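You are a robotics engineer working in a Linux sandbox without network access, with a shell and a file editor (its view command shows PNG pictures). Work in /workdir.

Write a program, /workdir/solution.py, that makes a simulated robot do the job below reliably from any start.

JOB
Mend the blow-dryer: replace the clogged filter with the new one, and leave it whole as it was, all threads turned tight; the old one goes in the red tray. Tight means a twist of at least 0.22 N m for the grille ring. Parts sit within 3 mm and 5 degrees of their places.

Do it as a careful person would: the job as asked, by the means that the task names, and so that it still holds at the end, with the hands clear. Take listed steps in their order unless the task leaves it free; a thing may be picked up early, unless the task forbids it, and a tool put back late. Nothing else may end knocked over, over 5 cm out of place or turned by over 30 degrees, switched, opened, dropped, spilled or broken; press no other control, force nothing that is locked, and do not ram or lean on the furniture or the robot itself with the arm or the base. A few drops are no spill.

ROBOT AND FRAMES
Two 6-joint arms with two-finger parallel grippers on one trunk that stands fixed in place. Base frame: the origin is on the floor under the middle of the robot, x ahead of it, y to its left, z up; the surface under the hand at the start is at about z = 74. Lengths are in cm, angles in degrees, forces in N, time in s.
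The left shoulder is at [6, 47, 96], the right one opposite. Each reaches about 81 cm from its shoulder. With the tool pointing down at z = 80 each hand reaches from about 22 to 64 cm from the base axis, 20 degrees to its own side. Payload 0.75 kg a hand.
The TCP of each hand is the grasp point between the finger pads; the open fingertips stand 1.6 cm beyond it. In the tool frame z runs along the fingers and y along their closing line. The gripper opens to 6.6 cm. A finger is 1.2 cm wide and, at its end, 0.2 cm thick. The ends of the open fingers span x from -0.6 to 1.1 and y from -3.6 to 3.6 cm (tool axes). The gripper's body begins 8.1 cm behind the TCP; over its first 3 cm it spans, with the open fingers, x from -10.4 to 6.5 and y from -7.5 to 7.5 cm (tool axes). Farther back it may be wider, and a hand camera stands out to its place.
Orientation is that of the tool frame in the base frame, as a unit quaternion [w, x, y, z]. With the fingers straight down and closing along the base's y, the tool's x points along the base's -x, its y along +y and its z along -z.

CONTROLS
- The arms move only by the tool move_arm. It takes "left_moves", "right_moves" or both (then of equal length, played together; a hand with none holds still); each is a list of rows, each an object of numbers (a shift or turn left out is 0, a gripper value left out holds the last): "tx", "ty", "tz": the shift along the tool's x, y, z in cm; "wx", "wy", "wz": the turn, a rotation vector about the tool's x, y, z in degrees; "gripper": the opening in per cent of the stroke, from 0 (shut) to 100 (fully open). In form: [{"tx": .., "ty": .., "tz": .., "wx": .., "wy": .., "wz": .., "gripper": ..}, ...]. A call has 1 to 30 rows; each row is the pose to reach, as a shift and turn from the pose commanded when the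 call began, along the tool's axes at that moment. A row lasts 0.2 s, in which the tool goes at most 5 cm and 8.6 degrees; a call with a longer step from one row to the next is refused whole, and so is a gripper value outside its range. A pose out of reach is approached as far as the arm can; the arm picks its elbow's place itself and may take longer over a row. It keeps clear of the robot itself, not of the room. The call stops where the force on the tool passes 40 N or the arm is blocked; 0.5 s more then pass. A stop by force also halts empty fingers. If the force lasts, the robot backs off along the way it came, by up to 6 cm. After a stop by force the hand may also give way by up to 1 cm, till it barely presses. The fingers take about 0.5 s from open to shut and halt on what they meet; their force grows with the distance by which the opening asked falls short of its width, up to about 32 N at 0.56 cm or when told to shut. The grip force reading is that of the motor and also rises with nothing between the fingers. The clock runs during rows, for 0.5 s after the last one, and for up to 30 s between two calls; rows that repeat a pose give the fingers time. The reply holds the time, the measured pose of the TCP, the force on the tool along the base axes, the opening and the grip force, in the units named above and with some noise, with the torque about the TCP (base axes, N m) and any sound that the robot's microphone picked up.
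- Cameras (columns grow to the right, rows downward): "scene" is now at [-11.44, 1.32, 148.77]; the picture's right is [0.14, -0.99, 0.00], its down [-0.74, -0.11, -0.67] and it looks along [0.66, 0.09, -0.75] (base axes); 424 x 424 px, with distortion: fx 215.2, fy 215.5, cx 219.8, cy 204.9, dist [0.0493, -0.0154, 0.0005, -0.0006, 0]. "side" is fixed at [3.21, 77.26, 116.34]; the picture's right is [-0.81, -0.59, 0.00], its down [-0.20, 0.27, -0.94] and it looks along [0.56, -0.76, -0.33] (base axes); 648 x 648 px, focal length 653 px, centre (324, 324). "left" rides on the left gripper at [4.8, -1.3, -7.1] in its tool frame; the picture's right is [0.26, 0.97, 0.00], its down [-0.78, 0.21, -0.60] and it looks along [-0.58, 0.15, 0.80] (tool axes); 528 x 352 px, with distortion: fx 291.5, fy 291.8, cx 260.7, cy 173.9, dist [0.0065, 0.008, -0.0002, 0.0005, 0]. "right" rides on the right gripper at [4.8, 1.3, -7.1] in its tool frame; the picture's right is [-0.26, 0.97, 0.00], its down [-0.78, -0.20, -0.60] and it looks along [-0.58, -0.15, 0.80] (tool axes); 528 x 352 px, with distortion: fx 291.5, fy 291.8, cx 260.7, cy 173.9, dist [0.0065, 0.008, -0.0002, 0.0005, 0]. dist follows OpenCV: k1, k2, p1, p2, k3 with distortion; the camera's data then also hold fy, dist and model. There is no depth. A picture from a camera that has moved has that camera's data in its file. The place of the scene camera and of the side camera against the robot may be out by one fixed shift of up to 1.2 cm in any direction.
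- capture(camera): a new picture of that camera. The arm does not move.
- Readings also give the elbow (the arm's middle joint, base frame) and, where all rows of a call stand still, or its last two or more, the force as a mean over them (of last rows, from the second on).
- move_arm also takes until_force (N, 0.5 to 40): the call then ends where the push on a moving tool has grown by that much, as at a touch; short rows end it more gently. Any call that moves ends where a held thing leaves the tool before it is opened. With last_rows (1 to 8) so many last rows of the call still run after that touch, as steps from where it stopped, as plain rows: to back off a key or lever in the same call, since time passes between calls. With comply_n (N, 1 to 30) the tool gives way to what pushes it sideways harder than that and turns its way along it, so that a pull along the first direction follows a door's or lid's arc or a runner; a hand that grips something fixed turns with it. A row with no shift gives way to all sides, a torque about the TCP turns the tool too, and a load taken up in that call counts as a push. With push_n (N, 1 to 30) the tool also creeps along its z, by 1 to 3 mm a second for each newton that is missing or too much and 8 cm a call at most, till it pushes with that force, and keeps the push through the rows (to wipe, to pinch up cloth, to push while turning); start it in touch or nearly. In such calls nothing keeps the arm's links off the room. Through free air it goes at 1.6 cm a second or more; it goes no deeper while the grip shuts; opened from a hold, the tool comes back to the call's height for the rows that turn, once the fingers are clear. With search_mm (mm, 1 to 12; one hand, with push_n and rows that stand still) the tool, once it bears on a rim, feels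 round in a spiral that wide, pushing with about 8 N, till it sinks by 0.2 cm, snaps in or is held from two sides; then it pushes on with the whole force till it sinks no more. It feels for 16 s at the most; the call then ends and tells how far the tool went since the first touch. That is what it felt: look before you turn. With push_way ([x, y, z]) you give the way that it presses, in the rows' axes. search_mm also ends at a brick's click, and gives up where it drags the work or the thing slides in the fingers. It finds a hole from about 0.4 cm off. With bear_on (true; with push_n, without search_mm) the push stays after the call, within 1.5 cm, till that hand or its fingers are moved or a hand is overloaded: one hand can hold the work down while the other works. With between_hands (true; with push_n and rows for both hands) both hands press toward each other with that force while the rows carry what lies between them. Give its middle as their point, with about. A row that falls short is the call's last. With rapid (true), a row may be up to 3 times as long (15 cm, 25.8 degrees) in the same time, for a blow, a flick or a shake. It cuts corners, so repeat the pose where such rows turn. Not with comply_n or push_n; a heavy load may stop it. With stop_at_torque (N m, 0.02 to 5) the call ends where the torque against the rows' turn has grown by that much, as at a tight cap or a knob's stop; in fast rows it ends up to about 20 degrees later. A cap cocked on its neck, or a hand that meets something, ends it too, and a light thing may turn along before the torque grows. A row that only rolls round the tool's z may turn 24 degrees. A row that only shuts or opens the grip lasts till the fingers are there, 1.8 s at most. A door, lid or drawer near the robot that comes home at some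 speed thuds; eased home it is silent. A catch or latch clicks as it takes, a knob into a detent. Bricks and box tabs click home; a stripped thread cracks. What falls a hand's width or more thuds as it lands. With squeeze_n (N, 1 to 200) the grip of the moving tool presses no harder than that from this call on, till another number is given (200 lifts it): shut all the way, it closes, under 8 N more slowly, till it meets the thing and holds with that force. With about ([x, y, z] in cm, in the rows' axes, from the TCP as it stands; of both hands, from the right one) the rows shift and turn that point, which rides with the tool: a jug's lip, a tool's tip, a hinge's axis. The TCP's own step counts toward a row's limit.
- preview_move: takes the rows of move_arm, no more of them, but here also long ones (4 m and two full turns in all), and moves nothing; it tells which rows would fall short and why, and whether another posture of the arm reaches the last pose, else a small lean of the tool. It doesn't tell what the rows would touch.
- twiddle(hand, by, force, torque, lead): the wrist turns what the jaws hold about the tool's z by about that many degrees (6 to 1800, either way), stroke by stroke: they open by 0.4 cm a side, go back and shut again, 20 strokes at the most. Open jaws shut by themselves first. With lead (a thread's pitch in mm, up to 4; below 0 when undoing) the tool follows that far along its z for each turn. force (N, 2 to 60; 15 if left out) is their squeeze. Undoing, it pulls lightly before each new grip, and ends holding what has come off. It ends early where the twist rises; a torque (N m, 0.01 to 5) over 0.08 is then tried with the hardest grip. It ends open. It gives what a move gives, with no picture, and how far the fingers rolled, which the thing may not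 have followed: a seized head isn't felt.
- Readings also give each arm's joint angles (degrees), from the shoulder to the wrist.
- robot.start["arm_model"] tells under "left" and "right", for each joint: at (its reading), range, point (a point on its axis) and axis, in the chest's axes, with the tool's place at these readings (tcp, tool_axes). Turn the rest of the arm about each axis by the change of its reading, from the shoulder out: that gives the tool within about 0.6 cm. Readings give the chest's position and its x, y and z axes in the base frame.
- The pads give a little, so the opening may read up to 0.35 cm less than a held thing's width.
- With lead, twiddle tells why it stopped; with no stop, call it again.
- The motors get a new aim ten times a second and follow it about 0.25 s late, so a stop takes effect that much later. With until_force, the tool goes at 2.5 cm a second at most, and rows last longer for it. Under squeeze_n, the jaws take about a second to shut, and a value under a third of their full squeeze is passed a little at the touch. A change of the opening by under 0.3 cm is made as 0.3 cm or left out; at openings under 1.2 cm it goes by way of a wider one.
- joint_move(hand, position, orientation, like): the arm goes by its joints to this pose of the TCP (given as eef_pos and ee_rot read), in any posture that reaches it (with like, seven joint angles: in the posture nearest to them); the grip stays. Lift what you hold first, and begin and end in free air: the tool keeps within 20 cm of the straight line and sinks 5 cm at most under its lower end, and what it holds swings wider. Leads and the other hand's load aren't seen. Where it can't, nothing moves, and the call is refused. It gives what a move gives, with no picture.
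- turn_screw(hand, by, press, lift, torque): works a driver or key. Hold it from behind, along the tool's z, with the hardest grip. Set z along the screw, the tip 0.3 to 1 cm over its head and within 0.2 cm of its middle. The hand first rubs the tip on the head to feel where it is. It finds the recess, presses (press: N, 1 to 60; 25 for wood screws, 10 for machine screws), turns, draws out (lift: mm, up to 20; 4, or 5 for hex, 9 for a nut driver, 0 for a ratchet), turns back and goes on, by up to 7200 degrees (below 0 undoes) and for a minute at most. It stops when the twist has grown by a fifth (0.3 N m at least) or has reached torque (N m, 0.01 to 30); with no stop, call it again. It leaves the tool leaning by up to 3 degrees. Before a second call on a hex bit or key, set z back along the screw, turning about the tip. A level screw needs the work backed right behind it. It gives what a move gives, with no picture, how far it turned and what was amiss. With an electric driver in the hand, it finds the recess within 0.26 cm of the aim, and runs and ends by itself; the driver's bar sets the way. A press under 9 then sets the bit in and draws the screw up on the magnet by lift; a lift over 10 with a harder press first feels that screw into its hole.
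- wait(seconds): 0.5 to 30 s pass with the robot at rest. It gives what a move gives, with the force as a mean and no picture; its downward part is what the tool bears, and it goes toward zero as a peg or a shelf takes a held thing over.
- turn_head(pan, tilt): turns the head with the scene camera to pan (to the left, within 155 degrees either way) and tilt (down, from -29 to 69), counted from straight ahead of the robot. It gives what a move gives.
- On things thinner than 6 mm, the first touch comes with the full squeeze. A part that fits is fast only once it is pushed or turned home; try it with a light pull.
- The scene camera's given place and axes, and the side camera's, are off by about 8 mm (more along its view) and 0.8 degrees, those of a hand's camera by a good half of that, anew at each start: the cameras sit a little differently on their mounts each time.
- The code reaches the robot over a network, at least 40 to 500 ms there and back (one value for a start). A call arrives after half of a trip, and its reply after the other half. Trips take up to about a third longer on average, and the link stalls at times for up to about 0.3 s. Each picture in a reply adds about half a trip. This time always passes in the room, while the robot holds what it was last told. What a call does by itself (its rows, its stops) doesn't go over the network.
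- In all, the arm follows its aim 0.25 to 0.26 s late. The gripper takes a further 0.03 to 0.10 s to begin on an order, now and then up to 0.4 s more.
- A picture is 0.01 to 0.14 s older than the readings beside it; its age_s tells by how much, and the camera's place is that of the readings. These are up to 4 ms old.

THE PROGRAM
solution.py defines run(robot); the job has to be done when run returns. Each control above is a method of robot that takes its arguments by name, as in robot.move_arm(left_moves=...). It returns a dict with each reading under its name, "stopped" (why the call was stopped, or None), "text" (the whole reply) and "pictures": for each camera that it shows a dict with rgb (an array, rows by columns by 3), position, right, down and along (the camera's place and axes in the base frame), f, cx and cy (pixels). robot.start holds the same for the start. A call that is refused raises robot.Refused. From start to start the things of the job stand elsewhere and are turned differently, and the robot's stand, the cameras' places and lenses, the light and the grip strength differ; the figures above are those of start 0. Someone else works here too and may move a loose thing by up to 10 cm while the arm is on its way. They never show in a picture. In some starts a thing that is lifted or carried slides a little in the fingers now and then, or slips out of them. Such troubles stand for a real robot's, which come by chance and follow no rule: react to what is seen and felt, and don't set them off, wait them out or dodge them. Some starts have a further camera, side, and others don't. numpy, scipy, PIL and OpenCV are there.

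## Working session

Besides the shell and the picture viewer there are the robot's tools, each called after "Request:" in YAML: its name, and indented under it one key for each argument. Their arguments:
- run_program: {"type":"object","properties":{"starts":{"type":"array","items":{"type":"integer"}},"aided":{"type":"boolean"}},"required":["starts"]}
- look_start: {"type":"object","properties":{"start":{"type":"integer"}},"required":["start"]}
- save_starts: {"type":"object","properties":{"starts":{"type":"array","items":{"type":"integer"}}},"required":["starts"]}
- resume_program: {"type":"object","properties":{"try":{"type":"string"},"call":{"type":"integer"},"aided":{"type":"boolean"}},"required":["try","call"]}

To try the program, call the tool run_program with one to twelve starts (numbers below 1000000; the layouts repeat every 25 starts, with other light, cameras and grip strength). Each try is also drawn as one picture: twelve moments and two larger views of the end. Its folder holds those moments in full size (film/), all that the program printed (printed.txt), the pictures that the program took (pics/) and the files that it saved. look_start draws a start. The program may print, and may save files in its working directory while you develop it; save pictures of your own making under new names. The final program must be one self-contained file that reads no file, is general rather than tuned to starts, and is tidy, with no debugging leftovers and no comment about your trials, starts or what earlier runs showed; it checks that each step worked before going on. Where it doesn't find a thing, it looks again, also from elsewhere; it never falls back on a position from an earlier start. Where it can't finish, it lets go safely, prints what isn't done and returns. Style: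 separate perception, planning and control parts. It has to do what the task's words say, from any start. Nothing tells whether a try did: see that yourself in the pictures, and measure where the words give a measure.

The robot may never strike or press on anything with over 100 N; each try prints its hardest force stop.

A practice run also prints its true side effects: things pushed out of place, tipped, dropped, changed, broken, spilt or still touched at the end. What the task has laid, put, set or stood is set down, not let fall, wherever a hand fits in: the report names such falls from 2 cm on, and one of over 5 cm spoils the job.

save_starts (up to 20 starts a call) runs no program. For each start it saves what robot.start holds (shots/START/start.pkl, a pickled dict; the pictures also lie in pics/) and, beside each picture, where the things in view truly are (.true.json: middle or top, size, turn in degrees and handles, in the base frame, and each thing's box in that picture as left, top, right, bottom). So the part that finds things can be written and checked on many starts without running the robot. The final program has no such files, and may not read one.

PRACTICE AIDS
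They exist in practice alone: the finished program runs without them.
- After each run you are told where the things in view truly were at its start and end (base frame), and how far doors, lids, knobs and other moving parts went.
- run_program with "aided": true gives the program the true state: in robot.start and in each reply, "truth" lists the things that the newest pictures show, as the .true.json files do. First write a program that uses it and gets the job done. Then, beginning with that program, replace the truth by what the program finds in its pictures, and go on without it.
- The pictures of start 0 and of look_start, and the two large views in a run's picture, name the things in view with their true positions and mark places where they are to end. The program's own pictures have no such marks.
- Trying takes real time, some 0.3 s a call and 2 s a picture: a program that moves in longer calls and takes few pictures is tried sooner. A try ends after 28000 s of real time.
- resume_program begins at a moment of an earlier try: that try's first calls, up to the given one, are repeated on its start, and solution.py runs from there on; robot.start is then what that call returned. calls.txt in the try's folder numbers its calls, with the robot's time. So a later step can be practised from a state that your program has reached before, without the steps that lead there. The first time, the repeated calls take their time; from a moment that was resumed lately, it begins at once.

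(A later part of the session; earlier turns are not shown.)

```bash
cd /workdir && cat src/6_job.py; cat src/9_dev.py; cat mk.sh lg.sh drops.sh
```

```text
class Workshop:
    """The two hands, what they know of the table, and how they find, take and put down parts."""

    def __init__(self, robot):
        self.robot = robot
        self.hands = self.left, self.right = Hand(robot, 'left'), Hand(robot, 'right')
        self.dryer = None
        self.places = {}                            # where each part is taken to be
        self.low = np.zeros(GRID.shape[:2], bool)   # where nothing tall stands
        self.view = None                            # the newest picture, from above

    # ---- moving about

    def other(self, hand):
        return self.right if hand is self.left else self.left

    def around(self, hand):
        return Surroundings(self.low, self.dryer, hand.arm)

    @staticmethod
    def cruise(hand, goal):
        """Rise over all that stands on the table, then go to a high pose."""
        hand.move(frame(max(0, CRUISE_HEIGHT - hand.tool[2, 3]) * UP) @ hand.tool, goal)

    def stand_by(self, hand):
        goal = tool_over(hand.arm.shoulder[:2] * [1, .8] + [26, 0], TABLE + 28)
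        if norm((goal - hand.tool)[:3, 3]) > 5:
            self.cruise(hand, goal)

    def go(self, hand, goal):
        if goal is None:
            raise Setback('there is no room for the hand')
        self.stand_by(self.other(hand))
        hand.move(*route(hand.tool, goal, self.dryer))

    @contextmanager
    def attempt(self):
        """After a setback, take empty fingers away from where it happened, and go on."""
        try:
            yield
        except Setback as setback:
            print(f'Setback: {setback}.')
            note('SETBACK', setback)
            for hand in self.hands:
                if not hand.part and hand.tool[2, 3] < CRUISE_HEIGHT - 2:
                    with suppress(Setback):
                        hand.back_off(4)

    def on_neck(self, height):
        return self.dryer @ frame(height * UP)

    def at_neck(self, place):
        return apart(place, self.dryer[:3, 3]) < 4.5

    # ---- looking

    def look(self, hand=None):
        """A picture of a hand's camera, or else of the scene camera."""
        picture = hand.look() if hand else Picture(self.robot.capture(camera='scene')['pictures']['scene'])
        self.view = TopView(picture)
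        near = apart(GRID, picture.pose[:3, 3]) < 1.5 * (picture.pose[2, 3] - TABLE)
        self.low |= near & self.view.seen & (self.view.mat | self.view.red)
        return picture

    def track_dryer(self, picture, shape, spread=DRYER_SWAY):
        fit = locate(picture, shape, self.dryer, spread)
        if fit.score > GOOD_FIT:
            self.dryer = fit.pose
        return fit.score > GOOD_FIT

    def see_held(self, hand, refit=True):
        """A picture without what the hand holds; measures how that sits in the fingers."""
        picture = self.look(hand)
        if refit:
            fit = locate_held(picture, hand.part, hand.tool, hand.in_tool)
            if fit.score > GOOD_FIT:
                hand.in_tool = inv(hand.tool) @ fit.pose
        picture.hide(hand.part.points, hand.held, 3)
        self.view = TopView(picture)
        return picture

    def see(self, hand, part, place):
        """The part's pose if the hand's camera shows it in the dryer or on the table."""
        picture = self.look(hand)
        if self.at_neck(place):
            if part.sunk:
                self.track_dryer(picture, OPEN_DRYER, DRYER_SHIFT)
            fit = locate_on_neck(picture, part, self.dryer)
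            if fit.score > GOOD_FIT:
                if not part.sunk:
                    picture.hide(part.points, fit.pose, 3)
                    self.track_dryer(picture, OPEN_DRYER, DRYER_SHIFT)
                return fit.pose
        spots = [spot for spot in spot_part(picture, part, place, .3) if apart(spot, place) < 14]
        fit = best_fit((locate_lying(picture, part, spot) for spot in spots + [place]), CLEAR_FIT)
        if fit.score < GOOD_FIT:
            return None
        return hand.level(fit.pose, 1) if tilt(fit.pose) < 9 else fit.pose

    def hand_for(self, place, preferred):
        if self.at_neck(place):
            return self.left
        if preferred.arm.serves(place):
            return preferred
        return min(self.hands, key=lambda hand: apart(place, hand.arm.shoulder))

    def survey(self):
        """Pictures of the table from ever more sides."""
        for hand in self.hands:
            self.stand_by(hand)
        yield self.look()
        for hand in self.hands:
            for goal in lookouts(hand.arm):
                self.stand_by(self.other(hand))
                self.cruise(hand, goal)
                yield self.look(hand)

    def find(self, part, preferred):
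        """Look where the part should be, then all over; gives the hand for it and its pose."""
        last = self.places.get(part, self.dryer[:3, 3])
        spots = (spot for picture in chain(self.survey(), self.survey())
                 for spot in spot_part(picture, part, last, .35)
                 if any(hand.arm.serves(spot, margin=-5) for hand in self.hands))
        for place in chain([last], spots, [self.dryer[:3, 3]]):
            hand = self.hand_for(place, preferred)
            view = (tool_over(self.dryer[:3, 3], CRUISE_HEIGHT - 1) if self.at_neck(place)
                    else self.around(hand).view(place))
            if view is None:
                continue
            if norm((view - hand.tool)[:3, 3]) > (2 if self.at_neck(place) else 4):
                self.go(hand, view)
            hand.open()
            pose = self.see(hand, part, place)
            if pose is not None:
                self.places[part] = pose[:3, 3]
                return self.hand_for(pose[:3, 3], preferred), pose
        raise Unfinished(f'the {part.name} is nowhere to be seen')

    # ---- taking and putting down

    def grasp(self, hand, part, pose):
        """Close in on a part, looking anew at each stage, and take it."""
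        band = part.grip if tilt(pose) < 60 else part.girth
        grasp = self.around(hand).grasp(band, pose)
        if grasp is None:
            raise Setback(f'the hand cannot get at the {part.name}')
        self.go(hand, backed(grasp, 2.7))
        hand.open(band.width + 1.9)
        for gaps, slack in (((1.5, 0), 1.5), ((0,), .7)):
            seen = self.see(hand, part, pose[:3, 3])
            shift = np.inf if seen is None else transform(seen - pose, band.height * UP)
            if norm(shift) > slack or angle_between(seen[:3, 2], pose[:3, 2]) > 25:
                self.places[part] = (pose if seen is None else seen)[:3, 3]
                raise Setback(f'the {part.name} was not where it had been seen')
            grasp, pose = frame(shift) @ grasp, seen
            for gap in gaps:
                if norm((backed(grasp, gap) - hand.tool)[:3, 3] / [.2, .2, .4]) > 1:
                    hand.settle(backed(grasp, gap))
        hand.take(part, band, pose)

    def pick_up(self, hand, part, pose):
        self.grasp(hand, part, pose)
        hand.move(frame(3 * UP) @ hand.tool, step=.6)
        self.see_held(hand)

    def set_down(self, hand, goal):
        """Lower what the hand holds until it bears on the table, and leave it there."""
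        hand.move(frame(1.2 * UP) @ goal, step=1.2)
        hand.feel_down(goal, beyond=1.5)
        if hand.tool[2, 3] > goal[2, 3] + 1.4:
            hand.move(frame(5 * UP) @ hand.tool)
            raise Setback(f'something lies under the {hand.part.name}')
        hand.release()
        hand.back_off(6)

    def hover(self, hand, place, floor=0.):
        """Bring what the hand holds over a place; gives the pose for putting it down there."""
        for _ in range(3):
            goal = self.around(hand).put_down(hand.part, hand.in_tool, place, floor)
            self.go(hand, None if goal is None else frame(4.5 * UP) @ goal)
            resting = goal @ hand.in_tool
            self.see_held(hand)
            if tilt(inv(resting) @ goal @ hand.in_tool) < 6:
                return holding_pose(goal, hand.in_tool, resting)
        raise Setback(f'the {hand.part.name} keeps sliding in the fingers')

    def set_aside(self, hand, taker):
        """Put what the hand holds on a bare place from which the taker can fetch it."""
        self.look()
        place = free_place(hand.part, self.view.room(), self.dryer, hand.arm, taker.arm)
        if place is None:
            self.stand_by(hand)
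            raise Setback('there is no bare place on the table')
        goal = self.hover(hand, place)
        if self.view.share_at(self.view.mat, place, 0, hand.part.radius + 1.7) < .8:
            raise Setback('something lies where the part was to go')
        self.set_down(hand, goal)

    def bring(self, part, hand, arrived, put):
        """Fetch a part into a hand and put it, until it is seen to have arrived."""
        for _ in range(16):
            holder = next((each for each in self.hands if each.part), None)
            with self.attempt():
                if holder is None:
                    holder, pose = self.find(part, hand)
                    if arrived(pose):
                        return
                    self.pick_up(holder, part, pose)
                if holder is hand and held_well(part, hand.in_tool):
                    put()
                else:
                    self.set_aside(holder, hand)
            if holder and holder.left_at is not None:
                self.places[part], holder.left_at = holder.left_at, None
        raise Unfinished(f'the {part.name} did not get to its place')


# ======================================================================================
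# The job
# ======================================================================================

# In N m as read, with the wrist's friction: the twist that counts as tight, and the one aimed at.
TIGHT_TWIST, AIMED_TWIST = .35, .5


class Repair(Workshop):
    """The steps of the repair."""

    def __init__(self, robot):
        super().__init__(robot)
        self.home = None        # the dryer's pose as it was found
        self.tray = None        # where the tray is taken to be
        self.ring_turns = 0.    # by which the ring is undone

    # ---- the dryer

    def find_dryer(self):
        hand, shape = self.left, whole_dryer(RING_HOME) + CRADLE
        for picture in self.survey():
            rough = spot_dryer(picture)
            note('rough', rough.score, rough.pose)
            if rough.score < .4:
                continue
            self.dryer = rough.pose
            for place in spot_part(picture, NEW_FILTER, self.dryer[:3, 3])[:1]:
                self.places[NEW_FILTER] = place
            for short, rise, spread, weight in ((5, 3, DRYER_SEARCH, 10), (3, 0, DRYER_SHIFT, 50)):
                self.go(hand, tool_over(self.dryer[:2, 3] - [short, 0], CRUISE_HEIGHT + rise))
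                if not self.track_dryer(self.look(hand), shape, spread):
                    break
                self.dryer = hand.level(self.dryer, weight)
            else:
                return
        raise Unfinished('the dryer is nowhere to be seen')

    def seated(self, part, pose):
        offset = inv(self.on_neck(part.seat)) @ pose
        note('seated?', offset)
        return norm(offset[:2, 3]) < .35 and -.9 < offset[2, 3] < .4 and tilt(offset) < 6

    def watch(self, refit=True):
        """The pose of the held part against the dryer."""
        self.track_dryer(self.see_held(self.left, refit),
                         COVERED_DRYER if self.left.part is RING else OPEN_DRYER)
        return inv(self.dryer) @ self.left.held

    def let_go_at_neck(self):
        self.left.release()
        self.left.back_off(2.7)

    # ---- the thread

    @property
    def ring_height(self):
        return RING_HOME + THREAD_PITCH * np.clip(self.ring_turns, 0, THREAD_TURNS)

    def grip_ring(self, roll):
        """Take the ring on the dryer in line with its thread, with the wrist rolled about that far."""
        hand = self.left

        def grasp():
            yaw = roll + hand.arm.bearing(self.dryer[:3, 3])
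            axes = rotation(swing(UP, self.dryer[:3, 2])) @ tool_axes(yaw)
            return grip_pose(RING.grip, self.on_neck(self.ring_height), axes)

        hand.open()
        for _ in range(4):
            hand.move(backed(grasp(), 2.7))
            if self.track_dryer(self.look(hand), whole_dryer(self.ring_height), DRYER_SHIFT):
                self.home = self.dryer if self.home is None else self.home
                hand.settle(backed(grasp(), 1.4), .17)
                hand.settle(grasp())
                hand.take(RING, RING.grip, self.on_neck(self.ring_height))
                return
            roll *= .8
        raise Setback('the ring is not seen clearly on the dryer')

    def turn_ring(self, roll, step, **options):
        """Turn the held ring until the wrist is rolled that far; tells whether it was stopped."""
        before = self.left.joints[ROLL]
        angle = roll - before
        stopped = self.left.turn(angle, THREAD_PITCH * angle / 360 * UP, step, **options)
        self.ring_turns += (self.left.joints[ROLL] - before) / 360
        return stopped

    def end_stroke(self):
        """Let go of the ring; a dryer that was dragged aside in its cradle is eased back first."""
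        hand = self.left
        note('off home', hand.held[:3, 3] - self.home[:3, 3])
        if apart(hand.held[:3, 3], self.home[:3, 3]) > .5:
            self.dryer = frame((self.dryer - self.home)[2, 3] * UP) @ self.home
            goal = frame((hand.held - self.home)[2, 3] * UP) @ self.home
            hand.move(hand.holding(goal), step=.2)
        self.let_go_at_neck()

    def lift_ring(self):
        """Lift the held ring off, unless a short lift shows that the dryer comes along."""
        hand, resting, dryer = self.left, self.left.tool, self.dryer
        hand.settle(backed(resting, 1.4))
        seen = self.track_dryer(self.see_held(hand), COVERED_DRYER)
        note('lift test', seen, inv(self.dryer) @ hand.held)
        if seen and (inv(self.dryer) @ hand.held)[2, 3] > RING.seat + .85:
            hand.move(backed(resting, 3), step=.6)
            return True
        hand.settle(resting)
        self.dryer = dryer
        return False

    def unscrew_ring(self):
        self.ring_turns = max(self.ring_turns, 0)
        for _ in range(8):
            self.grip_ring(-ROLL_LIMIT)
            self.turn_ring(ROLL_LIMIT, step=7.5)
            if self.ring_turns > THREAD_TURNS + .5 and self.lift_ring():
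                return
            self.end_stroke()
        raise Unfinished('the ring does not come off')

    def tighten_stroke(self):
        """Turn the ring on by one stroke of the wrist; tells whether it is tight then."""
        hand = self.left
        self.grip_ring(ROLL_LIMIT)
        hand.feel_down(hand.tool, beyond=.4)
        if self.turn_ring(-ROLL_LIMIT + 15, step=6, stop_at_torque=.15):
            for _ in range(10):
                self.turn_ring(hand.joints[ROLL] - 2, step=6)
                if hand.twist > AIMED_TWIST:
                    break
        tight = hand.twist > TIGHT_TWIST
        note('turns', self.ring_turns, 'twist', hand.twist)
        self.end_stroke()
        return tight

    def tighten_ring(self):
        """Screw the ring on; tells whether it ran down its whole thread and sits tight and straight."""
        self.ring_turns = THREAD_TURNS
        for _ in range(7):
            with self.attempt():
                if self.tighten_stroke():
                    whole = self.track_dryer(self.look(self.left), whole_dryer(RING_HOME), DRYER_SHIFT)
                    return whole and self.ring_turns < .5
        return False

    # ---- the parts

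    def pick_up(self, hand, part, pose):
        if part is not RING or not self.at_neck(pose[:3, 3]):
            super().pick_up(hand, part, pose)
        elif angle_between(pose[:3, 2], self.dryer[:3, 2]) < 12 and (inv(self.dryer) @ pose)[2, 3] < .6:
            self.unscrew_ring()
        else:
            self.grasp(hand, RING, pose)
            if not self.lift_ring():
                self.let_go_at_neck()
                self.unscrew_ring()

    def take_off(self, part, taker):
        self.bring(part, self.left, lambda pose: not self.at_neck(pose[:3, 3]),
                   partial(self.set_aside, self.left, taker))

    def insert(self):
        """Lower the held part into its seat; where it catches, twist it toward the middle."""
        hand, part = self.left, self.left.part
        self.go(hand, fitting_pose(hand.arm, hand.in_tool, self.on_neck(part.entry + 2.2)))
        note('rel high', self.watch(), hand.in_tool)
        if not held_well(part, hand.in_tool):
            return
        hand.settle(hand.holding(self.on_neck(part.entry + .7)))
        note('rel low', self.watch())
        for _ in range(5):
            hand.feel_down(hand.holding(self.on_neck(part.entry)), part.entry - part.seat + .2)
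            offset = self.watch(refit=not part.sunk)
            note('rel down', offset)
            if offset[2, 3] < (part.entry + part.seat) / 2:
                self.let_go_at_neck()
                return
            if tilt(offset) > 8:
                break
            hand.turn(-22, -.2 * unit(self.dryer[:3, :2] @ offset[:2, 3]) * [1, 1, 0], step=6)
        hand.back_off(2)

    def put_in(self, part):
        self.bring(part, self.left, partial(self.seated, part), self.insert)

    def close_dryer(self):
        """Fit the grille and screw the ring on; a ring that binds early comes off again."""
        for attempt in range(3):
            if attempt:
                self.take_off(RING, self.left)
            self.put_in(GRILLE)
            self.put_in(RING)
            if self.tighten_ring():
                return
        raise Unfinished('the ring does not run down its thread')

    def put_in_tray(self):
        hand = self.right
        for tray in chain([self.tray], map(spot_tray, self.survey())):
            for _ in range(3):
                if tray is None:
                    break
                goal = self.hover(hand, tray, TRAY_FLOOR)
                self.tray, tray = tray, spot_tray(self.view.picture)
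                note('tray', self.tray, tray)
                if tray is not None and apart(tray, self.tray) < 1.3:
                    self.set_down(hand, goal)
                    return
        raise Unfinished('the tray is nowhere to be seen')

    def discard(self):
        self.tray = spot_tray(next(self.survey()))
        self.bring(OLD_FILTER, self.right,
                   lambda pose: self.view.share_at(self.view.red, pose[:3, 3], 2.8, 3.5) > .8,
                   self.put_in_tray)

    # ---- the whole

    def clear_hands(self):
        """Put down whatever is still held, and take the hands away."""
        for hand, _ in product(sorted(self.hands, key=lambda hand: not hand.part), range(4)):
            with suppress(Setback, Unfinished, self.robot.Refused):
                if hand.part:
                    self.set_aside(hand, hand)
                self.stand_by(hand)

    def do(self):
        steps = [('find the dryer', self.find_dryer),
                 ('unscrew the ring', partial(self.take_off, RING, self.left)),
                 ('take off the grille', partial(self.take_off, GRILLE, self.left)),
                 ('take out the clogged filter', partial(self.take_off, OLD_FILTER, self.right)),
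                 ('put in the new filter', partial(self.put_in, NEW_FILTER)),
                 ('fit the grille and tighten the ring', self.close_dryer),
                 ('put the clogged filter in the tray', self.discard)]
        try:
            while steps:
                note('STEP', steps[0][0])
                steps[0][1]()
                del steps[0]
            print('The dryer is mended, and the clogged filter lies in the tray.')
        except (Setback, Unfinished, self.robot.Refused) as trouble:
            print(f'Stopped: {trouble}. Not done: {", ".join(name for name, _ in steps)}.')
        self.clear_hands()


def run(robot):
    Repair(robot).do()


# ---- development wrapper (not part of the final file)
import pickle as _pk, traceback as _tb, sys as _sys
np.set_printoptions(precision=2,suppress=True,linewidth=220)
RESUME=None
LOG=[];FITS=[];_F=open('out.txt','w');_T={}
def note(*a):
    print(*[(f'{x[:3,3]} tilt{swing(UP,x[:3,2]*np.sign(x[2,2]))[:2].round(1)}' if isinstance(x,np.ndarray) and x.shape==(4,4) else x) for x in a],file=_F,flush=True)
def _stack():
    n=[f.name for f in _tb.extract_stack()]; n=n[len(n)-n[::-1].index('run'):]
    return '>'.join(x for x in n if x not in ('do','call','_stack','send','follow','<lambda>','<genexpr>','locate'))
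class _Proxy:
    def __init__(s,r): 
        s._r=r; s._old=_pk.load(open(f'/workdir/runs/{RESUME[0]}/log.pkl','rb'))[:RESUME[1]+1] if RESUME else []
        s.start=s._old[0][2] if RESUME else r.start; s.Refused=r.Refused; LOG.append(('start',None,s.start))
    def __getattr__(s,name):
        def call(**k):
            o=s._old[len(LOG)][2] if len(LOG)<len(s._old) else getattr(s._r,name)(**k)
            if len(LOG)<len(s._old): assert s._old[len(LOG)][0].startswith(name),('replay differs',len(LOG),name,s._old[len(LOG)][0])
            st=_stack(); LOG.append((name+':'+st,k,dict(o)))
            for t in o.get('truth') or []: _T[t['name']]=t
            if name=='move_arm':
                h='left' if 'left_moves' in k else 'right'; p=np.array(o[h+'_eef_pos'])
                tr=' '.join(f"{n[:2]}{t['centre']}y{t['yaw']:.0f}t{t['tilt']}" for n,t in _T.items() if 'centre' in t and norm(p-t['centre'])<6)
                ex={a:b for a,b in o.items() if not a.startswith(('left','right','chest','head')) and a not in ('text','time','stopped','truth','pictures','taken')}
                note(len(LOG)-1,round(o['time']),'>'.join([x for x in st.split('>') if x not in ('play','bring','move')][-2:]),len(k[h+'_moves']),p,'q6',o[h+'_joint angles'][6],'w',o[h+'_gripper_width'],'Fz',o[h+'_contact_force'][2],'Tz',o[h+'_wrist_torque'][2],tr,'STOP '+o['stopped'] if o['stopped'] else '',ex or '')
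            return o
        return call
_locate=locate
def locate(picture,shape,expected,*a,**k):
    f=_locate(picture,shape,expected,*a,**k); i=max(j for j,l in enumerate(LOG) if l[2].get('pictures') and not 'scene' in l[2]['pictures'] or j==0)
    FITS.append(dict(i=i,tag=_stack(),cam=picture.pose.copy(),hidden=np.packbits(picture.hidden),shape=[(s.points,s.above,s.below,s.outlined) for s in shape],expected=expected,a=a[:1],pose=f.pose,score=f.score))
    note('   fit',len(FITS)-1,'pic',i,_stack().split('>')[-1],len(shape),f'{f.score:.2f}',f.pose,'d',f.pose[:3,3]-expected[:3,3]); return f
_run=run
def run(robot):
    try: _run(_Proxy(robot))
    except BaseException: note(_tb.format_exc()); print(_tb.format_exc()[-900:])
    finally: _pk.dump(LOG,open('log.pkl','wb')); _pk.dump(FITS,open('fits.pkl','wb'))
DROPS={}
_pick=Repair.pick_up
def _pick_and_drop(self,hand,part,pose):
    _pick(self,hand,part,pose)
    if DROPS.get(part.name):
        d=DROPS[part.name].pop(0)
        if d is None: return
        off,h,pitch=d; note('DEV DROP',part.name,d)
        self.go(hand,frame(self.dryer[:3,3]+[*off,h],tool_axes(0,pitch)))
        hand.play([hand.command]*2,opening=hand.width+1)
Repair.pick_up=_pick_and_drop
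#!/bin/sh
cd /workdir; if [ "$1" = final ]; then cat src/[1-8]_*.py > solution.py; else cat src/[1-9]_*.py > solution.py; [ -n "$2" ] && sed -i "s/^RESUME=None/RESUME=('$1',$2)/" solution.py; fi; python -m py_compile solution.py; wc -l solution.py
#!/bin/sh
# lg.sh RUN_DIR : summary; lg.sh RUN_DIR from to : calls
f=/workdir/runs/$1/out.txt
if [ -z "$2" ]; then awk '/^[0-9]+ /{n=$1; if($0~/STOP/)print substr($0,1,220); next} /^   fit/{next} {print n": "substr($0,1,200)}' $f
else awk -v a=$2 -v b=$3 '/^[0-9]+ /{n=$1} n>=a&&n<=b{print substr($0,1,200)}' $f | sed 's/  */ /g'; fi
#!/bin/sh
# drops.sh "python dict" : set dev drops in solution.py
python - "$1" <<'P'
import sys; f='/workdir/solution.py'; s=open(f).read(); open(f,'w').write(s.replace('DROPS={}','DROPS='+sys.argv[1]))
P
```

```bash
cd /workdir && ls runs | tail -20; ls runs/021*; cat runs/021*/printed.txt | cut -c1-220 | head -120
```

```text
018_start14
018_start19
018_start5
018_start7
018_start8
019_start11
019_start17
019_start18
019_start19
019_start22
019_start5
020_start1
020_start11
020_start2
020_start21
020_start23
020_start24
020_start3
020_start4
021_start11
calls.txt
film
film.png
pics
printed.txt
reach.txt
solution.py
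```

View /workdir/start0/pics/000_scene.png

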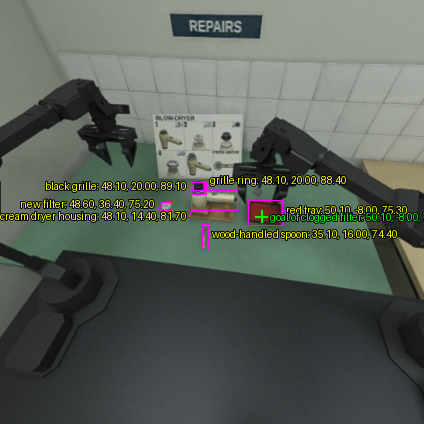

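```bash
cd /workdir && cut -c1-170 runs/021_start11/reach.txt | head -150; cat runs/021_start11/solution.py | tail -30
```

```text
28 47 0 every row is in reach
28 47 90 every row is in reach
28 47 -90 every row is in reach
28 47 170 left hand would fall short: row 3 (row 3: the arm would meet the robot's body; short by 0.6 cm and 0.0 degrees; no clear posture reaches the last pose from here
26 47 0 every row is in reach
26 47 90 every row is in reach
26 47 -90 every row is in reach
26 47 170 left hand would fall short: row 3 (row 3: the arm would meet the robot's body; short by 4.6 cm and 0.0 degrees; no clear posture reaches the last pose from here
24 47 0 every row is in reach
24 47 90 left hand would fall short: row 3 (row 3: the arm would meet the robot's body; short by 5.5 cm and 0.0 degrees; no clear posture reaches the last pose from here;
24 47 -90 left hand would fall short: row 3 (row 3: the arm would meet the robot's body; short by 5.2 cm and 0.0 degrees; no clear posture reaches the last pose from here
24 47 170 left hand would fall short: row 3 (row 3: the arm would meet the robot's body; short by 6.5 cm and 0.0 degrees; no clear posture reaches the last pose from here
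22 47 0 left hand would fall short: row 3 (row 3: the arm would meet the robot's body; short by 5.5 cm and 0.0 degrees; no clear posture reaches the last pose from here; 
22 47 90 left hand would fall short: row 2, 3 (row 2: the arm would meet the robot's body; short by 2.0 cm and 0.0 degrees; no clear posture reaches the last pose from he
22 47 -90 left hand would fall short: row 2, 3 (row 2: the arm would meet the robot's body; short by 2.0 cm and 0.0 degrees; no clear posture reaches the last pose from h
22 47 170 left hand would fall short: row 2, 3 (row 2: the arm would meet the robot's body; short by 1.2 cm and 0.0 degrees; no clear posture reaches the last pose from h
20 47 0 left hand would fall short: row 3 (row 3: the arm would meet the robot's body; short by 8.0 cm and 0.0 degrees; no clear posture reaches the last pose from here; 
20 47 90 left hand would fall short: row 2, 3 (row 2: the arm would meet the robot's body; short by 6.0 cm and 0.0 degrees; no clear posture reaches the last pose from he
20 47 -90 left hand would fall short: row 2, 3 (row 2: the arm would meet the robot's body; short by 6.4 cm and 0.0 degrees; no clear posture reaches the last pose from h
20 47 170 left hand would fall short: row 2, 3 (row 2: the arm would meet the robot's body; short by 2.9 cm and 0.0 degrees; no clear posture reaches the last pose from h
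18 47 0 left hand would fall short: row 2, 3 (row 2: the arm would meet the robot's body; short by 4.7 cm and 0.0 degrees; no clear posture reaches the last pose from her
18 47 90 left hand would fall short: row 1, 2, 3 (row 1: the arm would meet the robot's body; short by 1.4 cm and 7.0 degrees; no clear posture reaches the last pose from
18 47 -90 left hand would fall short: row 1, 2, 3 (row 1: the arm would meet the robot's body; short by 1.4 cm and 7.0 degrees; no clear posture reaches the last pose fro
18 47 170 left hand would fall short: row 2, 3 (row 2: the arm would meet the robot's body; short by 7.0 cm and 1.0 degrees; no clear posture reaches the last pose from h
25.3 42.8 0 every row is in reach
25.3 42.8 90 left hand would fall short: row 3 (row 3: the arm would meet the robot's body; short by 0.4 cm and 0.0 degrees; no clear posture reaches the last pose from h
25.3 42.8 -90 every row is in reach
25.3 42.8 170 left hand would fall short: row 3 (row 3: the arm would meet the robot's body; short by 4.9 cm and 0.0 degrees; no clear posture reaches the last pose from 
22 40 0 left hand would fall short: row 3 (row 3: the arm would meet the robot's body; short by 4.8 cm and 0.0 degrees; no clear posture reaches the last pose from here; 
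22 40 90 left hand would fall short: row 3 (row 3: the arm would meet the robot's body; short by 7.8 cm and 0.0 degrees; no clear posture reaches the last pose from here;
22 40 -90 left hand would fall short: row 3 (row 3: the arm would meet the robot's body; short by 7.3 cm and 0.0 degrees; no clear posture reaches the last pose from here
22 40 170 left hand would fall short: row 3 (row 3: the arm would meet the robot's body; short by 6.7 cm and 0.0 degrees; no clear posture reaches the last pose from here
20 38 0 left hand would fall short: row 2, 3 (row 2: the arm would meet the robot's body; short by 1.5 cm and 0.0 degrees; no clear posture reaches the last pose from her
20 38 90 left hand would fall short: row 2, 3 (row 2: the arm would meet the robot's body; short by 1.5 cm and 0.0 degrees; no clear posture reaches the last pose from he
20 38 -90 left hand would fall short: row 2, 3 (row 2: the arm would meet the robot's body; short by 1.5 cm and 0.0 degrees; no clear posture reaches the last pose from h
20 38 170 left hand would fall short: row 2, 3 (row 2: the arm would meet the robot's body; short by 1.5 cm and 0.0 degrees; no clear posture reaches the last pose from h
22 30 0 left hand would fall short: row 3 (row 3: the arm would meet the robot's body; short by 6.8 cm and 0.0 degrees; no clear posture reaches the last pose from here; 
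22 30 90 left hand would fall short: row 3 (row 3: the arm would meet the robot's body; short by 6.5 cm and 0.0 degrees; no clear posture reaches the last pose from here;
22 30 -90 left hand would fall short: row 3 (row 3: the arm would meet the robot's body; short by 6.0 cm and 0.0 degrees; no clear posture reaches the last pose from here
22 30 170 left hand would fall short: row 3 (row 3: the arm would meet the robot's body; short by 6.9 cm and 0.0 degrees; no clear posture reaches the last pose from here
20 30 0 left hand would fall short: row 2, 3 (row 2: the arm would meet the robot's body; short by 1.5 cm and 0.0 degrees; no clear posture reaches the last pose from her
20 30 90 left hand would fall short: row 2, 3 (row 2: the arm would meet the robot's body; short by 1.5 cm and 0.0 degrees; no clear posture reaches the last pose from he
20 30 -90 left hand would fall short: row 2, 3 (row 2: the arm would meet the robot's body; short by 1.5 cm and 0.0 degrees; no clear posture reaches the last pose from h
20 30 170 left hand would fall short: row 2, 3 (row 2: the arm would meet the robot's body; short by 1.4 cm and 0.0 degrees; no clear posture reaches the last pose from h
18 30 0 left hand would fall short: row 2, 3 (row 2: the arm would meet the robot's body; short by 1.5 cm and 0.0 degrees; no clear posture reaches the last pose from her
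18 30 90 left hand would fall short: row 2, 3 (row 2: the arm would meet the robot's body; short by 1.5 cm and 0.0 degrees; no clear posture reaches the last pose from he
18 30 -90 left hand would fall short: row 2, 3 (row 2: the arm would meet the robot's body; short by 1.5 cm and 0.0 degrees; no clear posture reaches the last pose from h
18 30 170 left hand would fall short: row 2, 3 (row 2: the arm would meet the robot's body; short by 1.4 cm and 0.0 degrees; no clear posture reaches the last pose from h
24 20 0 left hand would fall short: row 3 (row 3: the arm would meet the robot's body; short by 3.4 cm and 0.0 degrees; no clear posture reaches the last pose from here; 
24 20 90 every row is in reach
24 20 -90 every row is in reach
24 20 170 left hand would fall short: row 3 (row 3: the arm would meet the robot's body; short by 3.1 cm and 0.0 degrees; no clear posture reaches the last pose from here
22 20 0 left hand would fall short: row 3 (row 3: the arm would meet the robot's body; short by 7.5 cm and 0.0 degrees; no clear posture reaches the last pose from here; 
22 20 90 left hand would fall short: row 3 (row 3: the arm would meet the robot's body; short by 4.9 cm and 0.0 degrees; no clear posture reaches the last pose from here;
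22 20 -90 left hand would fall short: row 3 (row 3: the arm would meet the robot's body; short by 5.0 cm and 0.0 degrees; no clear posture reaches the last pose from here
22 20 170 left hand would fall short: row 3 (row 3: the arm would meet the robot's body; short by 7.3 cm and 0.0 degrees; no clear posture reaches the last pose from here
20 20 0 left hand would fall short: row 2, 3 (row 2: the arm would meet the robot's body; short by 1.5 cm and 0.0 degrees; no clear posture reaches the last pose from her
20 20 90 left hand would fall short: row 2, 3 (row 2: the arm would meet the robot's body; short by 1.5 cm and 0.0 degrees; no clear posture reaches the last pose from he
20 20 -90 left hand would fall short: row 3 (row 3: the arm would meet the robot's body; short by 8.2 cm and 0.0 degrees; no clear posture reaches the last pose from here
20 20 170 left hand would fall short: row 2, 3 (row 2: the arm would meet the robot's body; short by 1.5 cm and 0.0 degrees; no clear posture reaches the last pose from h
18 20 0 left hand would fall short: row 2, 3 (row 2: the arm would meet the robot's body; short by 1.5 cm and 0.0 degrees; no clear posture reaches the last pose from her
18 20 90 left hand would fall short: row 2, 3 (row 2: the arm would meet the robot's body; short by 1.5 cm and 0.0 degrees; no clear posture reaches the last pose from he
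18 20 -90 left hand would fall short: row 2, 3 (row 2: the arm would meet the robot's body; short by 1.4 cm and 0.0 degrees; no clear posture reaches the last pose from h
18 20 170 left hand would fall short: row 2, 3 (row 2: the arm would meet the robot's body; short by 1.5 cm and 0.0 degrees; no clear posture reaches the last pose from h
24 2 0 left hand would fall short: row 3 (row 3: the arm would meet the robot's body; short by 3.6 cm and 0.0 degrees; no clear posture reaches the last pose from here; i
24 2 90 every row is in reach
24 2 -90 every row is in reach
24 2 170 left hand would fall short: row 3 (row 3: the arm would meet the robot's body; short by 2.8 cm and 0.0 degrees; no clear posture reaches the last pose from here;
22 2 0 left hand would fall short: row 3 (row 3: the arm would meet the robot's body; short by 7.9 cm and 0.0 degrees; no clear posture reaches the last pose from here; i
22 2 90 left hand would fall short: row 3 (row 3: the arm would meet the robot's body; short by 3.5 cm and 0.0 degrees; no clear posture reaches the last pose from here; 
22 2 -90 left hand would fall short: row 3 (row 3: the arm would meet the robot's body; short by 3.1 cm and 0.0 degrees; no clear posture reaches the last pose from here;
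22 2 170 left hand would fall short: row 3 (row 3: the arm would meet the robot's body; short by 7.6 cm and 0.0 degrees; no clear posture reaches the last pose from here;
20 2 0 left hand would fall short: row 2, 3 (row 2: the arm would meet the robot's body; short by 1.5 cm and 0.0 degrees; no clear posture reaches the last pose from here
20 2 90 left hand would fall short: row 3 (row 3: the arm would meet the robot's body; short by 8.0 cm and 0.0 degrees; no clear posture reaches the last pose from here; 
20 2 -90 left hand would fall short: row 3 (row 3: the arm would meet the robot's body; short by 7.2 cm and 0.0 degrees; no clear posture reaches the last pose from here;
20 2 170 left hand would fall short: row 2, 3 (row 2: the arm would meet the robot's body; short by 1.4 cm and 0.0 degrees; no clear posture reaches the last pose from he
18 2 0 left hand would fall short: row 2, 3 (row 2: the arm would meet the robot's body; short by 1.5 cm and 0.0 degrees; no clear posture reaches the last pose from here
18 2 90 left hand would fall short: row 2, 3 (row 2: the arm would meet the robot's body; short by 1.5 cm and 0.0 degrees; no clear posture reaches the last pose from her
18 2 -90 left hand would fall short: row 2, 3 (row 2: the arm would meet the robot's body; short by 1.5 cm and 0.0 degrees; no clear posture reaches the last pose from he
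18 2 170 left hand would fall short: row 2, 3 (row 2: the arm would meet the robot's body; short by 1.4 cm and 0.0 degrees; no clear posture reaches the last pose from he
22 56 0 left hand would fall short: row 3 (row 3: the arm would meet the robot's body; short by 4.6 cm and 0.0 degrees; no clear posture reaches the last pose from here; 
22 56 90 left hand would fall short: row 3 (row 3: the arm would meet the robot's body; short by 7.0 cm and 0.0 degrees; no clear posture reaches the last pose from here;
22 56 -90 left hand would fall short: row 3 (row 3: the arm would meet the robot's body; short by 7.6 cm and 0.0 degrees; no clear posture reaches the last pose from here
22 56 170 left hand would fall short: row 1, 2, 3 (row 1: joint 6 at its end (1 is at the shoulder); short by 1.5 cm and 10.0 degrees; no clear posture reaches the last p
18 60 0 left hand would fall short: row 3 (row 3: the arm would meet the robot's body; short by 4.4 cm and 0.0 degrees; no clear posture reaches the last pose from here; 
18 60 90 left hand would fall short: row 2, 3 (row 2: the arm would meet the robot's body; short by 1.5 cm and 0.0 degrees; no clear posture reaches the last pose from he
18 60 -90 left hand would fall short: row 2, 3 (row 2: the arm would meet the robot's body; short by 1.5 cm and 0.0 degrees; no clear posture reaches the last pose from h
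18 60 170 left hand would fall short: row 1, 2, 3 (row 1: joint 6 at its end (1 is at the shoulder); short by 1.7 cm and 9.0 degrees; no clear posture reaches the last po
        if self.mount is self.given_mount and not self.part:
            self.calibrate(picture)
        picture.pose = self.tool @ self.mount
        for side, body in product((-1, 1), FINGER_BODIES):
            picture.hide((body + [0, self.width / 2, 0]) * [1, side, 1], self.tool, 5)
        return picture

    def calibrate(self, picture):
        """Learn how the camera sits on the hand, if the fingers show clearly."""
        fit = locate_fingers(picture, picture.pose @ inv(self.given_mount), self.width)
        note('calibrate', self.side, fit.score)
        if fit.score > .75:
            self.mount = inv(fit.pose) @ picture.pose


note=lambda *a:None
def run(robot):
    h=Hand(robot,'left')
    h.move(tool_over([32,38],98))
    f=open('reach.txt','w')
    for x,y in [(28,47),(26,47),(24,47),(22,47),(20,47),(18,47),(25.3,42.8),(22,40),(20,38),(22,30),(20,30),(18,30),(24,20),(22,20),(20,20),(18,20),(24,2),(22,2),(20,2),(18,2),(22,56),(18,60)]:
        out=[]
        for yaw in (0,90,-90,170):
            goal=tool_over([x,y],75.9,h.arm.bearing(np.array([x,y]))+yaw)
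            rows=[]
            for g in (frame(15*UP)@goal,frame(8*UP)@goal,goal):
                c=inv(h.arm.pose(h.command))@g
                rows.append(dict(zip(('tx','ty','tz','wx','wy','wz'),np.r_[c[:3,3],rotation_vector(c[:3,:3])].tolist())))
            r=robot.preview_move(left_moves=rows)
            print(x,y,yaw,r['text'][:420].replace('\n',' | '),file=f)
```

```bash
cd /workdir && cat dev/ed.py dev/w.py dev/fits.py; ls dev; for s in 23 24 2 4 21 1 3; do echo == $s; ./lg.sh 020_start$s | awk '/fit the grille/{p=1} /tray/{p=0} p' | grep -E "rel|SETB|turns" | cut -c1-110; done
```

```text
def sub(f,*pairs):
    f='/workdir/src/'+f; s=open(f).read()
    for a,b in pairs:
        assert s.count(a)==1,(a,s.count(a)); s=s.replace(a,b)
    open(f,'w').write(s)
import sys,glob,time; sys.path.insert(0,'/workdir/dev')
from u import *
note=lambda *a:None
exec(''.join(open(f).read() for f in sorted(glob.glob('/workdir/src/[1-8]_*.py'))))
np.set_printoptions(precision=2,suppress=True,linewidth=170)
def shot(i): return pickle.load(open(f'/workdir/shots/{i}/start.pkl','rb'))
def truth0(i):
    import json; t={}
    for f in glob.glob(f'/workdir/shots/{i}/**/*.true.json',recursive=True):
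        d=json.load(open(f)); d=d if isinstance(d,list) else d.get('things',d)
        for x in d: t[x['name']]=x
    return t
def overlay(p,items,s=2,crop=None):
    I=p.rgb.astype(np.uint8).copy(); I[...,2]=np.where(p.hidden>0,np.minimum(I[...,2].astype(int)+40,255),I[...,2])
    I=cv2.resize(I,None,fx=s,fy=s,interpolation=cv2.INTER_CUBIC)
    for (shape,pose),col in zip(items,[(255,0,0),(255,0,255),(255,255,0)]):
        for q in p.pixels(visible_edges(p,shape,pose,p.hidden)[0],pose): cv2.circle(I,tuple(np.floor((q+.5)*s).astype(int).tolist()),1,col,-1)
    if crop: I=I[crop[1]*s:crop[3]*s,crop[0]*s:crop[2]*s]
    return I
from w import *
def getfits(run,s=None):
    d=sorted(glob.glob(f'/workdir/runs/{int(run):03d}_'+("*" if s is None else f"start{s}")))[0]
    L=pickle.load(open(d+'/log.pkl','rb')); F=pickle.load(open(d+'/fits.pkl','rb'))
    for f in F:
        f["shape"]=[Solid(*x) if len(x)==4 else Solid(x[0],x[1],(),x[2]) for x in f["shape"]]; o=L[f['i']][2]; f['data']=list(o['pictures'].values())[0]; f['truth']={t['name']:t for t in o.get('truth') or []}
    return L,F
def pic(f):
    p=Picture(f['data']); p.pose=f['cam']; p.hidden=np.unpackbits(f['hidden']).reshape(p.hidden.shape); return p
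def label(I,t): cv2.putText(I,t,(5,18),0,.55,(0,0,0),3); cv2.putText(I,t,(5,18),0,.55,(255,255,0),1); return I
if __name__=='__main__':
    run,s=sys.argv[1],sys.argv[2]; L,F=getfits(run,s); ks=eval(sys.argv[3]) if len(sys.argv)>3 else range(len(F)); full=len(sys.argv)>4
    sheet([label(overlay(pic(F[k]),[(F[k]['shape'],F[k]['pose'])],2,None if full else (150,0,390,260)),f"{k} {F[k]['tag'].split('>')[-1]} {F[k]['score']:.2f}") for k in ks],2 if full else 4,'/workdir/tmp/a.png',.9 if full else 1)
base0.py
base1.py
e1.py
e2.py
e3.py
e4.py
ed.py
f1.py
f2.py
fing.pkl
fits.py
geo.py
j1.py
l1.py
l2.py
m1.py
p1.py
replay.py
rp.py
s1.py
s2.py
s3.py
s4.py
s5.py
t1.py
t10.py
t11.py
t12.py
t2.py
t3.py
t4.py
t5.py
t6.py
t7.py
t8.py
t9.py
t_see.py
u.py
w.py
== 23
158: rel high [ 0.07 -0.08  1.54] tilt[ 1.8 -2.6] [0.29 0.   3.11] tilt[ 0.3 -0.1]
161: rel low [0.06 0.06 0.58] tilt[-0.5 -0.6]
166: rel down [ 0.04  0.04 -0.67] tilt[-0.4  0.4]
183: rel high [ 0.14 -0.15  4.12] tilt[-0.6  0.4] [ 0.41 -0.01  2.34] tilt[0.2 1.9]
185: rel low [0.19 0.05 1.22] tilt[0.6 0.7]
188: rel down [0.15 0.1  0.82] tilt[0.2 0.7]
190: rel down [-0.   -0.02  0.87] tilt[-1.1  1. ]
192: rel down [0.02 0.01 0.9 ] tilt[-1.1  1.2]
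194: rel down [-0.01  0.02  1.06] tilt[-5.2  1.4]
196: rel down [0.02 0.04 1.12] tilt[-8.6  2.6]
199: rel high [0.12 0.1  2.32] tilt[-0.6 -0.7] [ 0.3  -0.02  2.24] tilt[ 0.8 -3. ]
201: rel low [0.06 0.02 1.37] tilt[0.6 0.1]
205: rel down [ 0.04 -0.07  0.76] tilt[1.8 1.6]
207: rel down [0.   0.01 0.84] tilt[1.1 1.8]
210: rel down [ 0.05 -0.12  0.77] tilt[-0.6  2.8]
212: rel down [-0.11 -0.03  0.89] tilt[-4.   3.3]
214: rel down [-0.12 -0.08  0.64] tilt[-5.5  5.1]
218: rel high [ 0.38 -0.1   2.3 ] tilt[-2.3 -3.4] [ 0.26 -0.02  2.18] tilt[ 1.3 -4.8]
224: rel low [ 0.01 -0.    1.56] tilt[-1.7 -1. ]
227: rel down [0.02 0.01 0.8 ] tilt[-1.4 -3.3]
231: rel down [ 0.02 -0.01  0.75] tilt[-5.7 -4.8]
234: rel down [-0.1  -0.02  0.7 ] tilt[-12.6  -5.7]
258: rel high [-0.    0.21  2.2 ] tilt[-0.2  1.2] [ 0.32 -0.    1.95] tilt[0.2 0.3]
261: rel low [-0.02  0.07  1.17] tilt[-0.1  0.2]
265: rel down [-0.1   0.    0.07] tilt[ 0.6 -2. ]
278: turns 1.1243999166761989 twist 0.04
290: turns 0.25203745735571914 twist 0.04
309: turns -0.026345884246432184 twist 0.59
== 24
150: rel high [-0.02  0.03  2.06] tilt[ 0.1 -0.2] [ 0.42 -0.02  3.1 ] tilt[1.2 1.8]
152: rel low [-0.09 -0.05  0.63] tilt[ 0.5 -0.5]
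157: rel down [ 0.01  0.07 -0.53] tilt[0.3 0.6]
176: rel high [-0.24 -0.02  2.56] tilt[ 0.3 -0.4] [ 0.4  -0.02  2.01] tilt[0.6 0.1]
178: rel low [-0.07 -0.    1.4 ] tilt[ 0.1 -0.2]
184: rel down [-0.03 -0.01 -0.22] tilt[0.  0.1]
196: turns 1.1238401754438239 twist 0.02
207: turns 0.24842040834719992 twist 0.06
221: turns -0.020487394773374537 twist 0.61
== 2
146: rel high [-0.    0.13  2.76] tilt[-0.3  0.1] [0.37 0.05 3.03] tilt[0. 2.]
152: rel low [-0.23 -0.01  0.7 ] tilt[ 0.2 -0.6]
158: rel down [ 0.05 -0.02 -0.53] tilt[ 0.2 -0.5]
178: rel high [-0.2  -0.06  2.14] tilt[0.4 0.6] [0.17 0.01 1.98] tilt[-0.8 -0.9]
182: rel low [-0.04  0.09  1.17] tilt[-0.3 -1.4]
187: rel down [0.08 0.   0.79] tilt[-0.9 -1.6]
191: rel down [-0.01  0.14  0.07] tilt[-1.4  0.6]
207: turns 1.1334418222060794 twist 0.06
220: turns 0.2675682242474894 twist 0.02
237: turns -0.023963465500603364 twist 0.56
== 4
165: rel high [-0.19 -0.05  1.63] tilt[ 0.9 -1.6] [ 0.46 -0.03  2.98] tilt[1.7 1. ]
170: rel low [0.05 0.02 0.4 ] tilt[0.4 0.3]
174: rel down [ 0.07  0.05 -0.15] tilt[ 0.8 -0.7]
177: rel down [-0.08 -0.07 -0.61] tilt[0.  1.3]
193: rel high [-0.03  0.11  2.75] tilt[-0.4  0.6] [ 0.29 -0.02  1.99] tilt[0.9 0.3]
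195: rel low [-0.03 -0.    1.3 ] tilt[0.  0.1]
199: rel down [-0.    0.01  0.85] tilt[0.1 0.2]
202: rel down [-0.04 -0.1   0.5 ] tilt[ 2.8 12.3]
205: rel high [0.16 0.14 2.18] tilt[-0.7  1.5] [ 0.49 -0.04  1.94] tilt[ 2.1 12.4]
207: rel low [ 0.1  -0.03  1.22] tilt[-0.2 -0.1]
210: rel down [-0.04  0.07  0.68] tilt[-0.5  4.7]
213: rel down [-0.07  0.03  0.47] tilt[6.5 7.7]
235: rel high [ 0.12 -0.08  2.68] tilt[0.3 1.6] [ 0.25 -0.02  2.06] tilt[0.7 0.3]
239: rel low [-0.1   0.05  1.14] tilt[0.6 0.7]
242: rel down [-0.05 -0.01  0.8 ] tilt[ 1.  -4.5]
244: rel down [ 0.14 -0.09  0.59] tilt[-1.4 -7.7]
246: rel down [ 0.05 -0.03  0.62] tilt[-4.4 -7. ]
249: rel high [ 0.01 -0.07  3.1 ] tilt[ 0.1 -0.7] [ 0.07 -0.    2.  ] tilt[-0.4 -9. ]
251: rel low [ 0.01 -0.07  1.56] tilt[-0.6 -0.5]
258: rel down [-0.07 -0.07 -0.15] tilt[-0. -1.]
270: turns 1.1259359997885379 twist 0.03
282: turns 0.2506151486711179 twist 0.06
295: turns -0.015093005325571732 twist 0.61
== 21
134: SETBACK the grille was not where it had been seen
149: rel high [0.13 0.25 1.87] tilt[-0.6  0.3] [ 0.49 -0.02  3.06] tilt[1.6 2.7]
151: rel low [0.02 0.05 0.52] tilt[ 0.4 -1.4]
154: rel down [ 0.01  0.06 -0.11] tilt[ 0.9 -1. ]
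157: rel down [-0.05 -0.1  -0.54] tilt[0.9 1.4]
174: rel high [ 0.06 -0.02  2.75] tilt[-0.4  0.6] [ 0.38 -0.    1.91] tilt[0.  0.5]
176: rel low [ 0.03 -0.01  1.35] tilt[ 0.2 -0. ]
179: rel down [0.01 0.04 0.83] tilt[0.4 0.2]
182: rel down [-0.11 -0.11  0.54] tilt[2.2 9. ]
185: rel high [0.2  0.08 2.44] tilt[-0.1  1.3] [ 0.54 -0.02  1.87] tilt[0.7 9.5]
187: rel low [-0.07  0.01  1.14] tilt[-0.5  0.4]
191: rel down [-0.05  0.01 -0.27] tilt[-0.6  0.5]
204: turns 1.1263525635116505 twist 0.1
215: turns 0.25257012674943646 twist 0.05
230: turns -0.035888778439434874 twist 0.6
== 1
155: rel high [ 0.01 -0.12  1.46] tilt[1.1 0.2] [0.24 0.   3.21] tilt[0.9 1.2]
159: rel low [-0.09  0.06  0.8 ] tilt[-0.9 -0.8]
165: rel down [ 0.04 -0.02 -0.59] tilt[-1.7  0.9]
183: rel high [0.03 0.06 2.56] tilt[-0.7  1. ] [ 0.25 -0.    1.87] tilt[-0.2  0.4]
185: rel low [-0.06  0.09  1.13] tilt[-0.   0.4]
187: rel down [0.01 0.04 0.88] tilt[-0.2 -1. ]
190: rel down [ 0.09 -0.05  0.64] tilt[-4.3 -5.9]
192: rel down [-0.04 -0.06  0.61] tilt[-7.5 -4.8]
195: rel high [ 0.14 -0.08  2.31] tilt[-3.3 -2.9] [ 0.13 -0.02  1.81] tilt[ 0.9 -7.3]
198: rel low [0.08 0.04 1.24] tilt[-2.1 -2.1]
201: rel down [-0.07  0.01  0.09] tilt[-2.2 -0.6]
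215: turns 1.1279002447890305 twist 0.07
227: turns 0.2553659172680963 twist 0.03
244: turns -0.07065567944831681 twist 0.59
== 3
155: rel high [0.12 0.17 1.9 ] tilt[-0.3 -0.6] [0.18 0.02 3.07] tilt[0.6 0.7]
159: rel low [ 0.   -0.2   0.88] tilt[-0.7 -0.1]
164: rel down [ 0.09 -0.07 -0.58] tilt[0.5 1.6]
183: rel high [0.09 0.12 2.51] tilt[-0.1  0.8] [0.25 0.01 1.93] tilt[-1. -1.]
187: rel low [0.02 0.   1.25] tilt[-0.5 -1. ]
190: rel down [-0.02 -0.01  0.85] tilt[-0.2 -0.9]
194: rel down [-0.   -0.   -0.23] tilt[0.2 0.1]
209: turns 1.1302646587823282 twist 0.09
223: turns 0.26191373861702527 twist 0.04
239: turns -0.027764234793226483 twist 0.54
```

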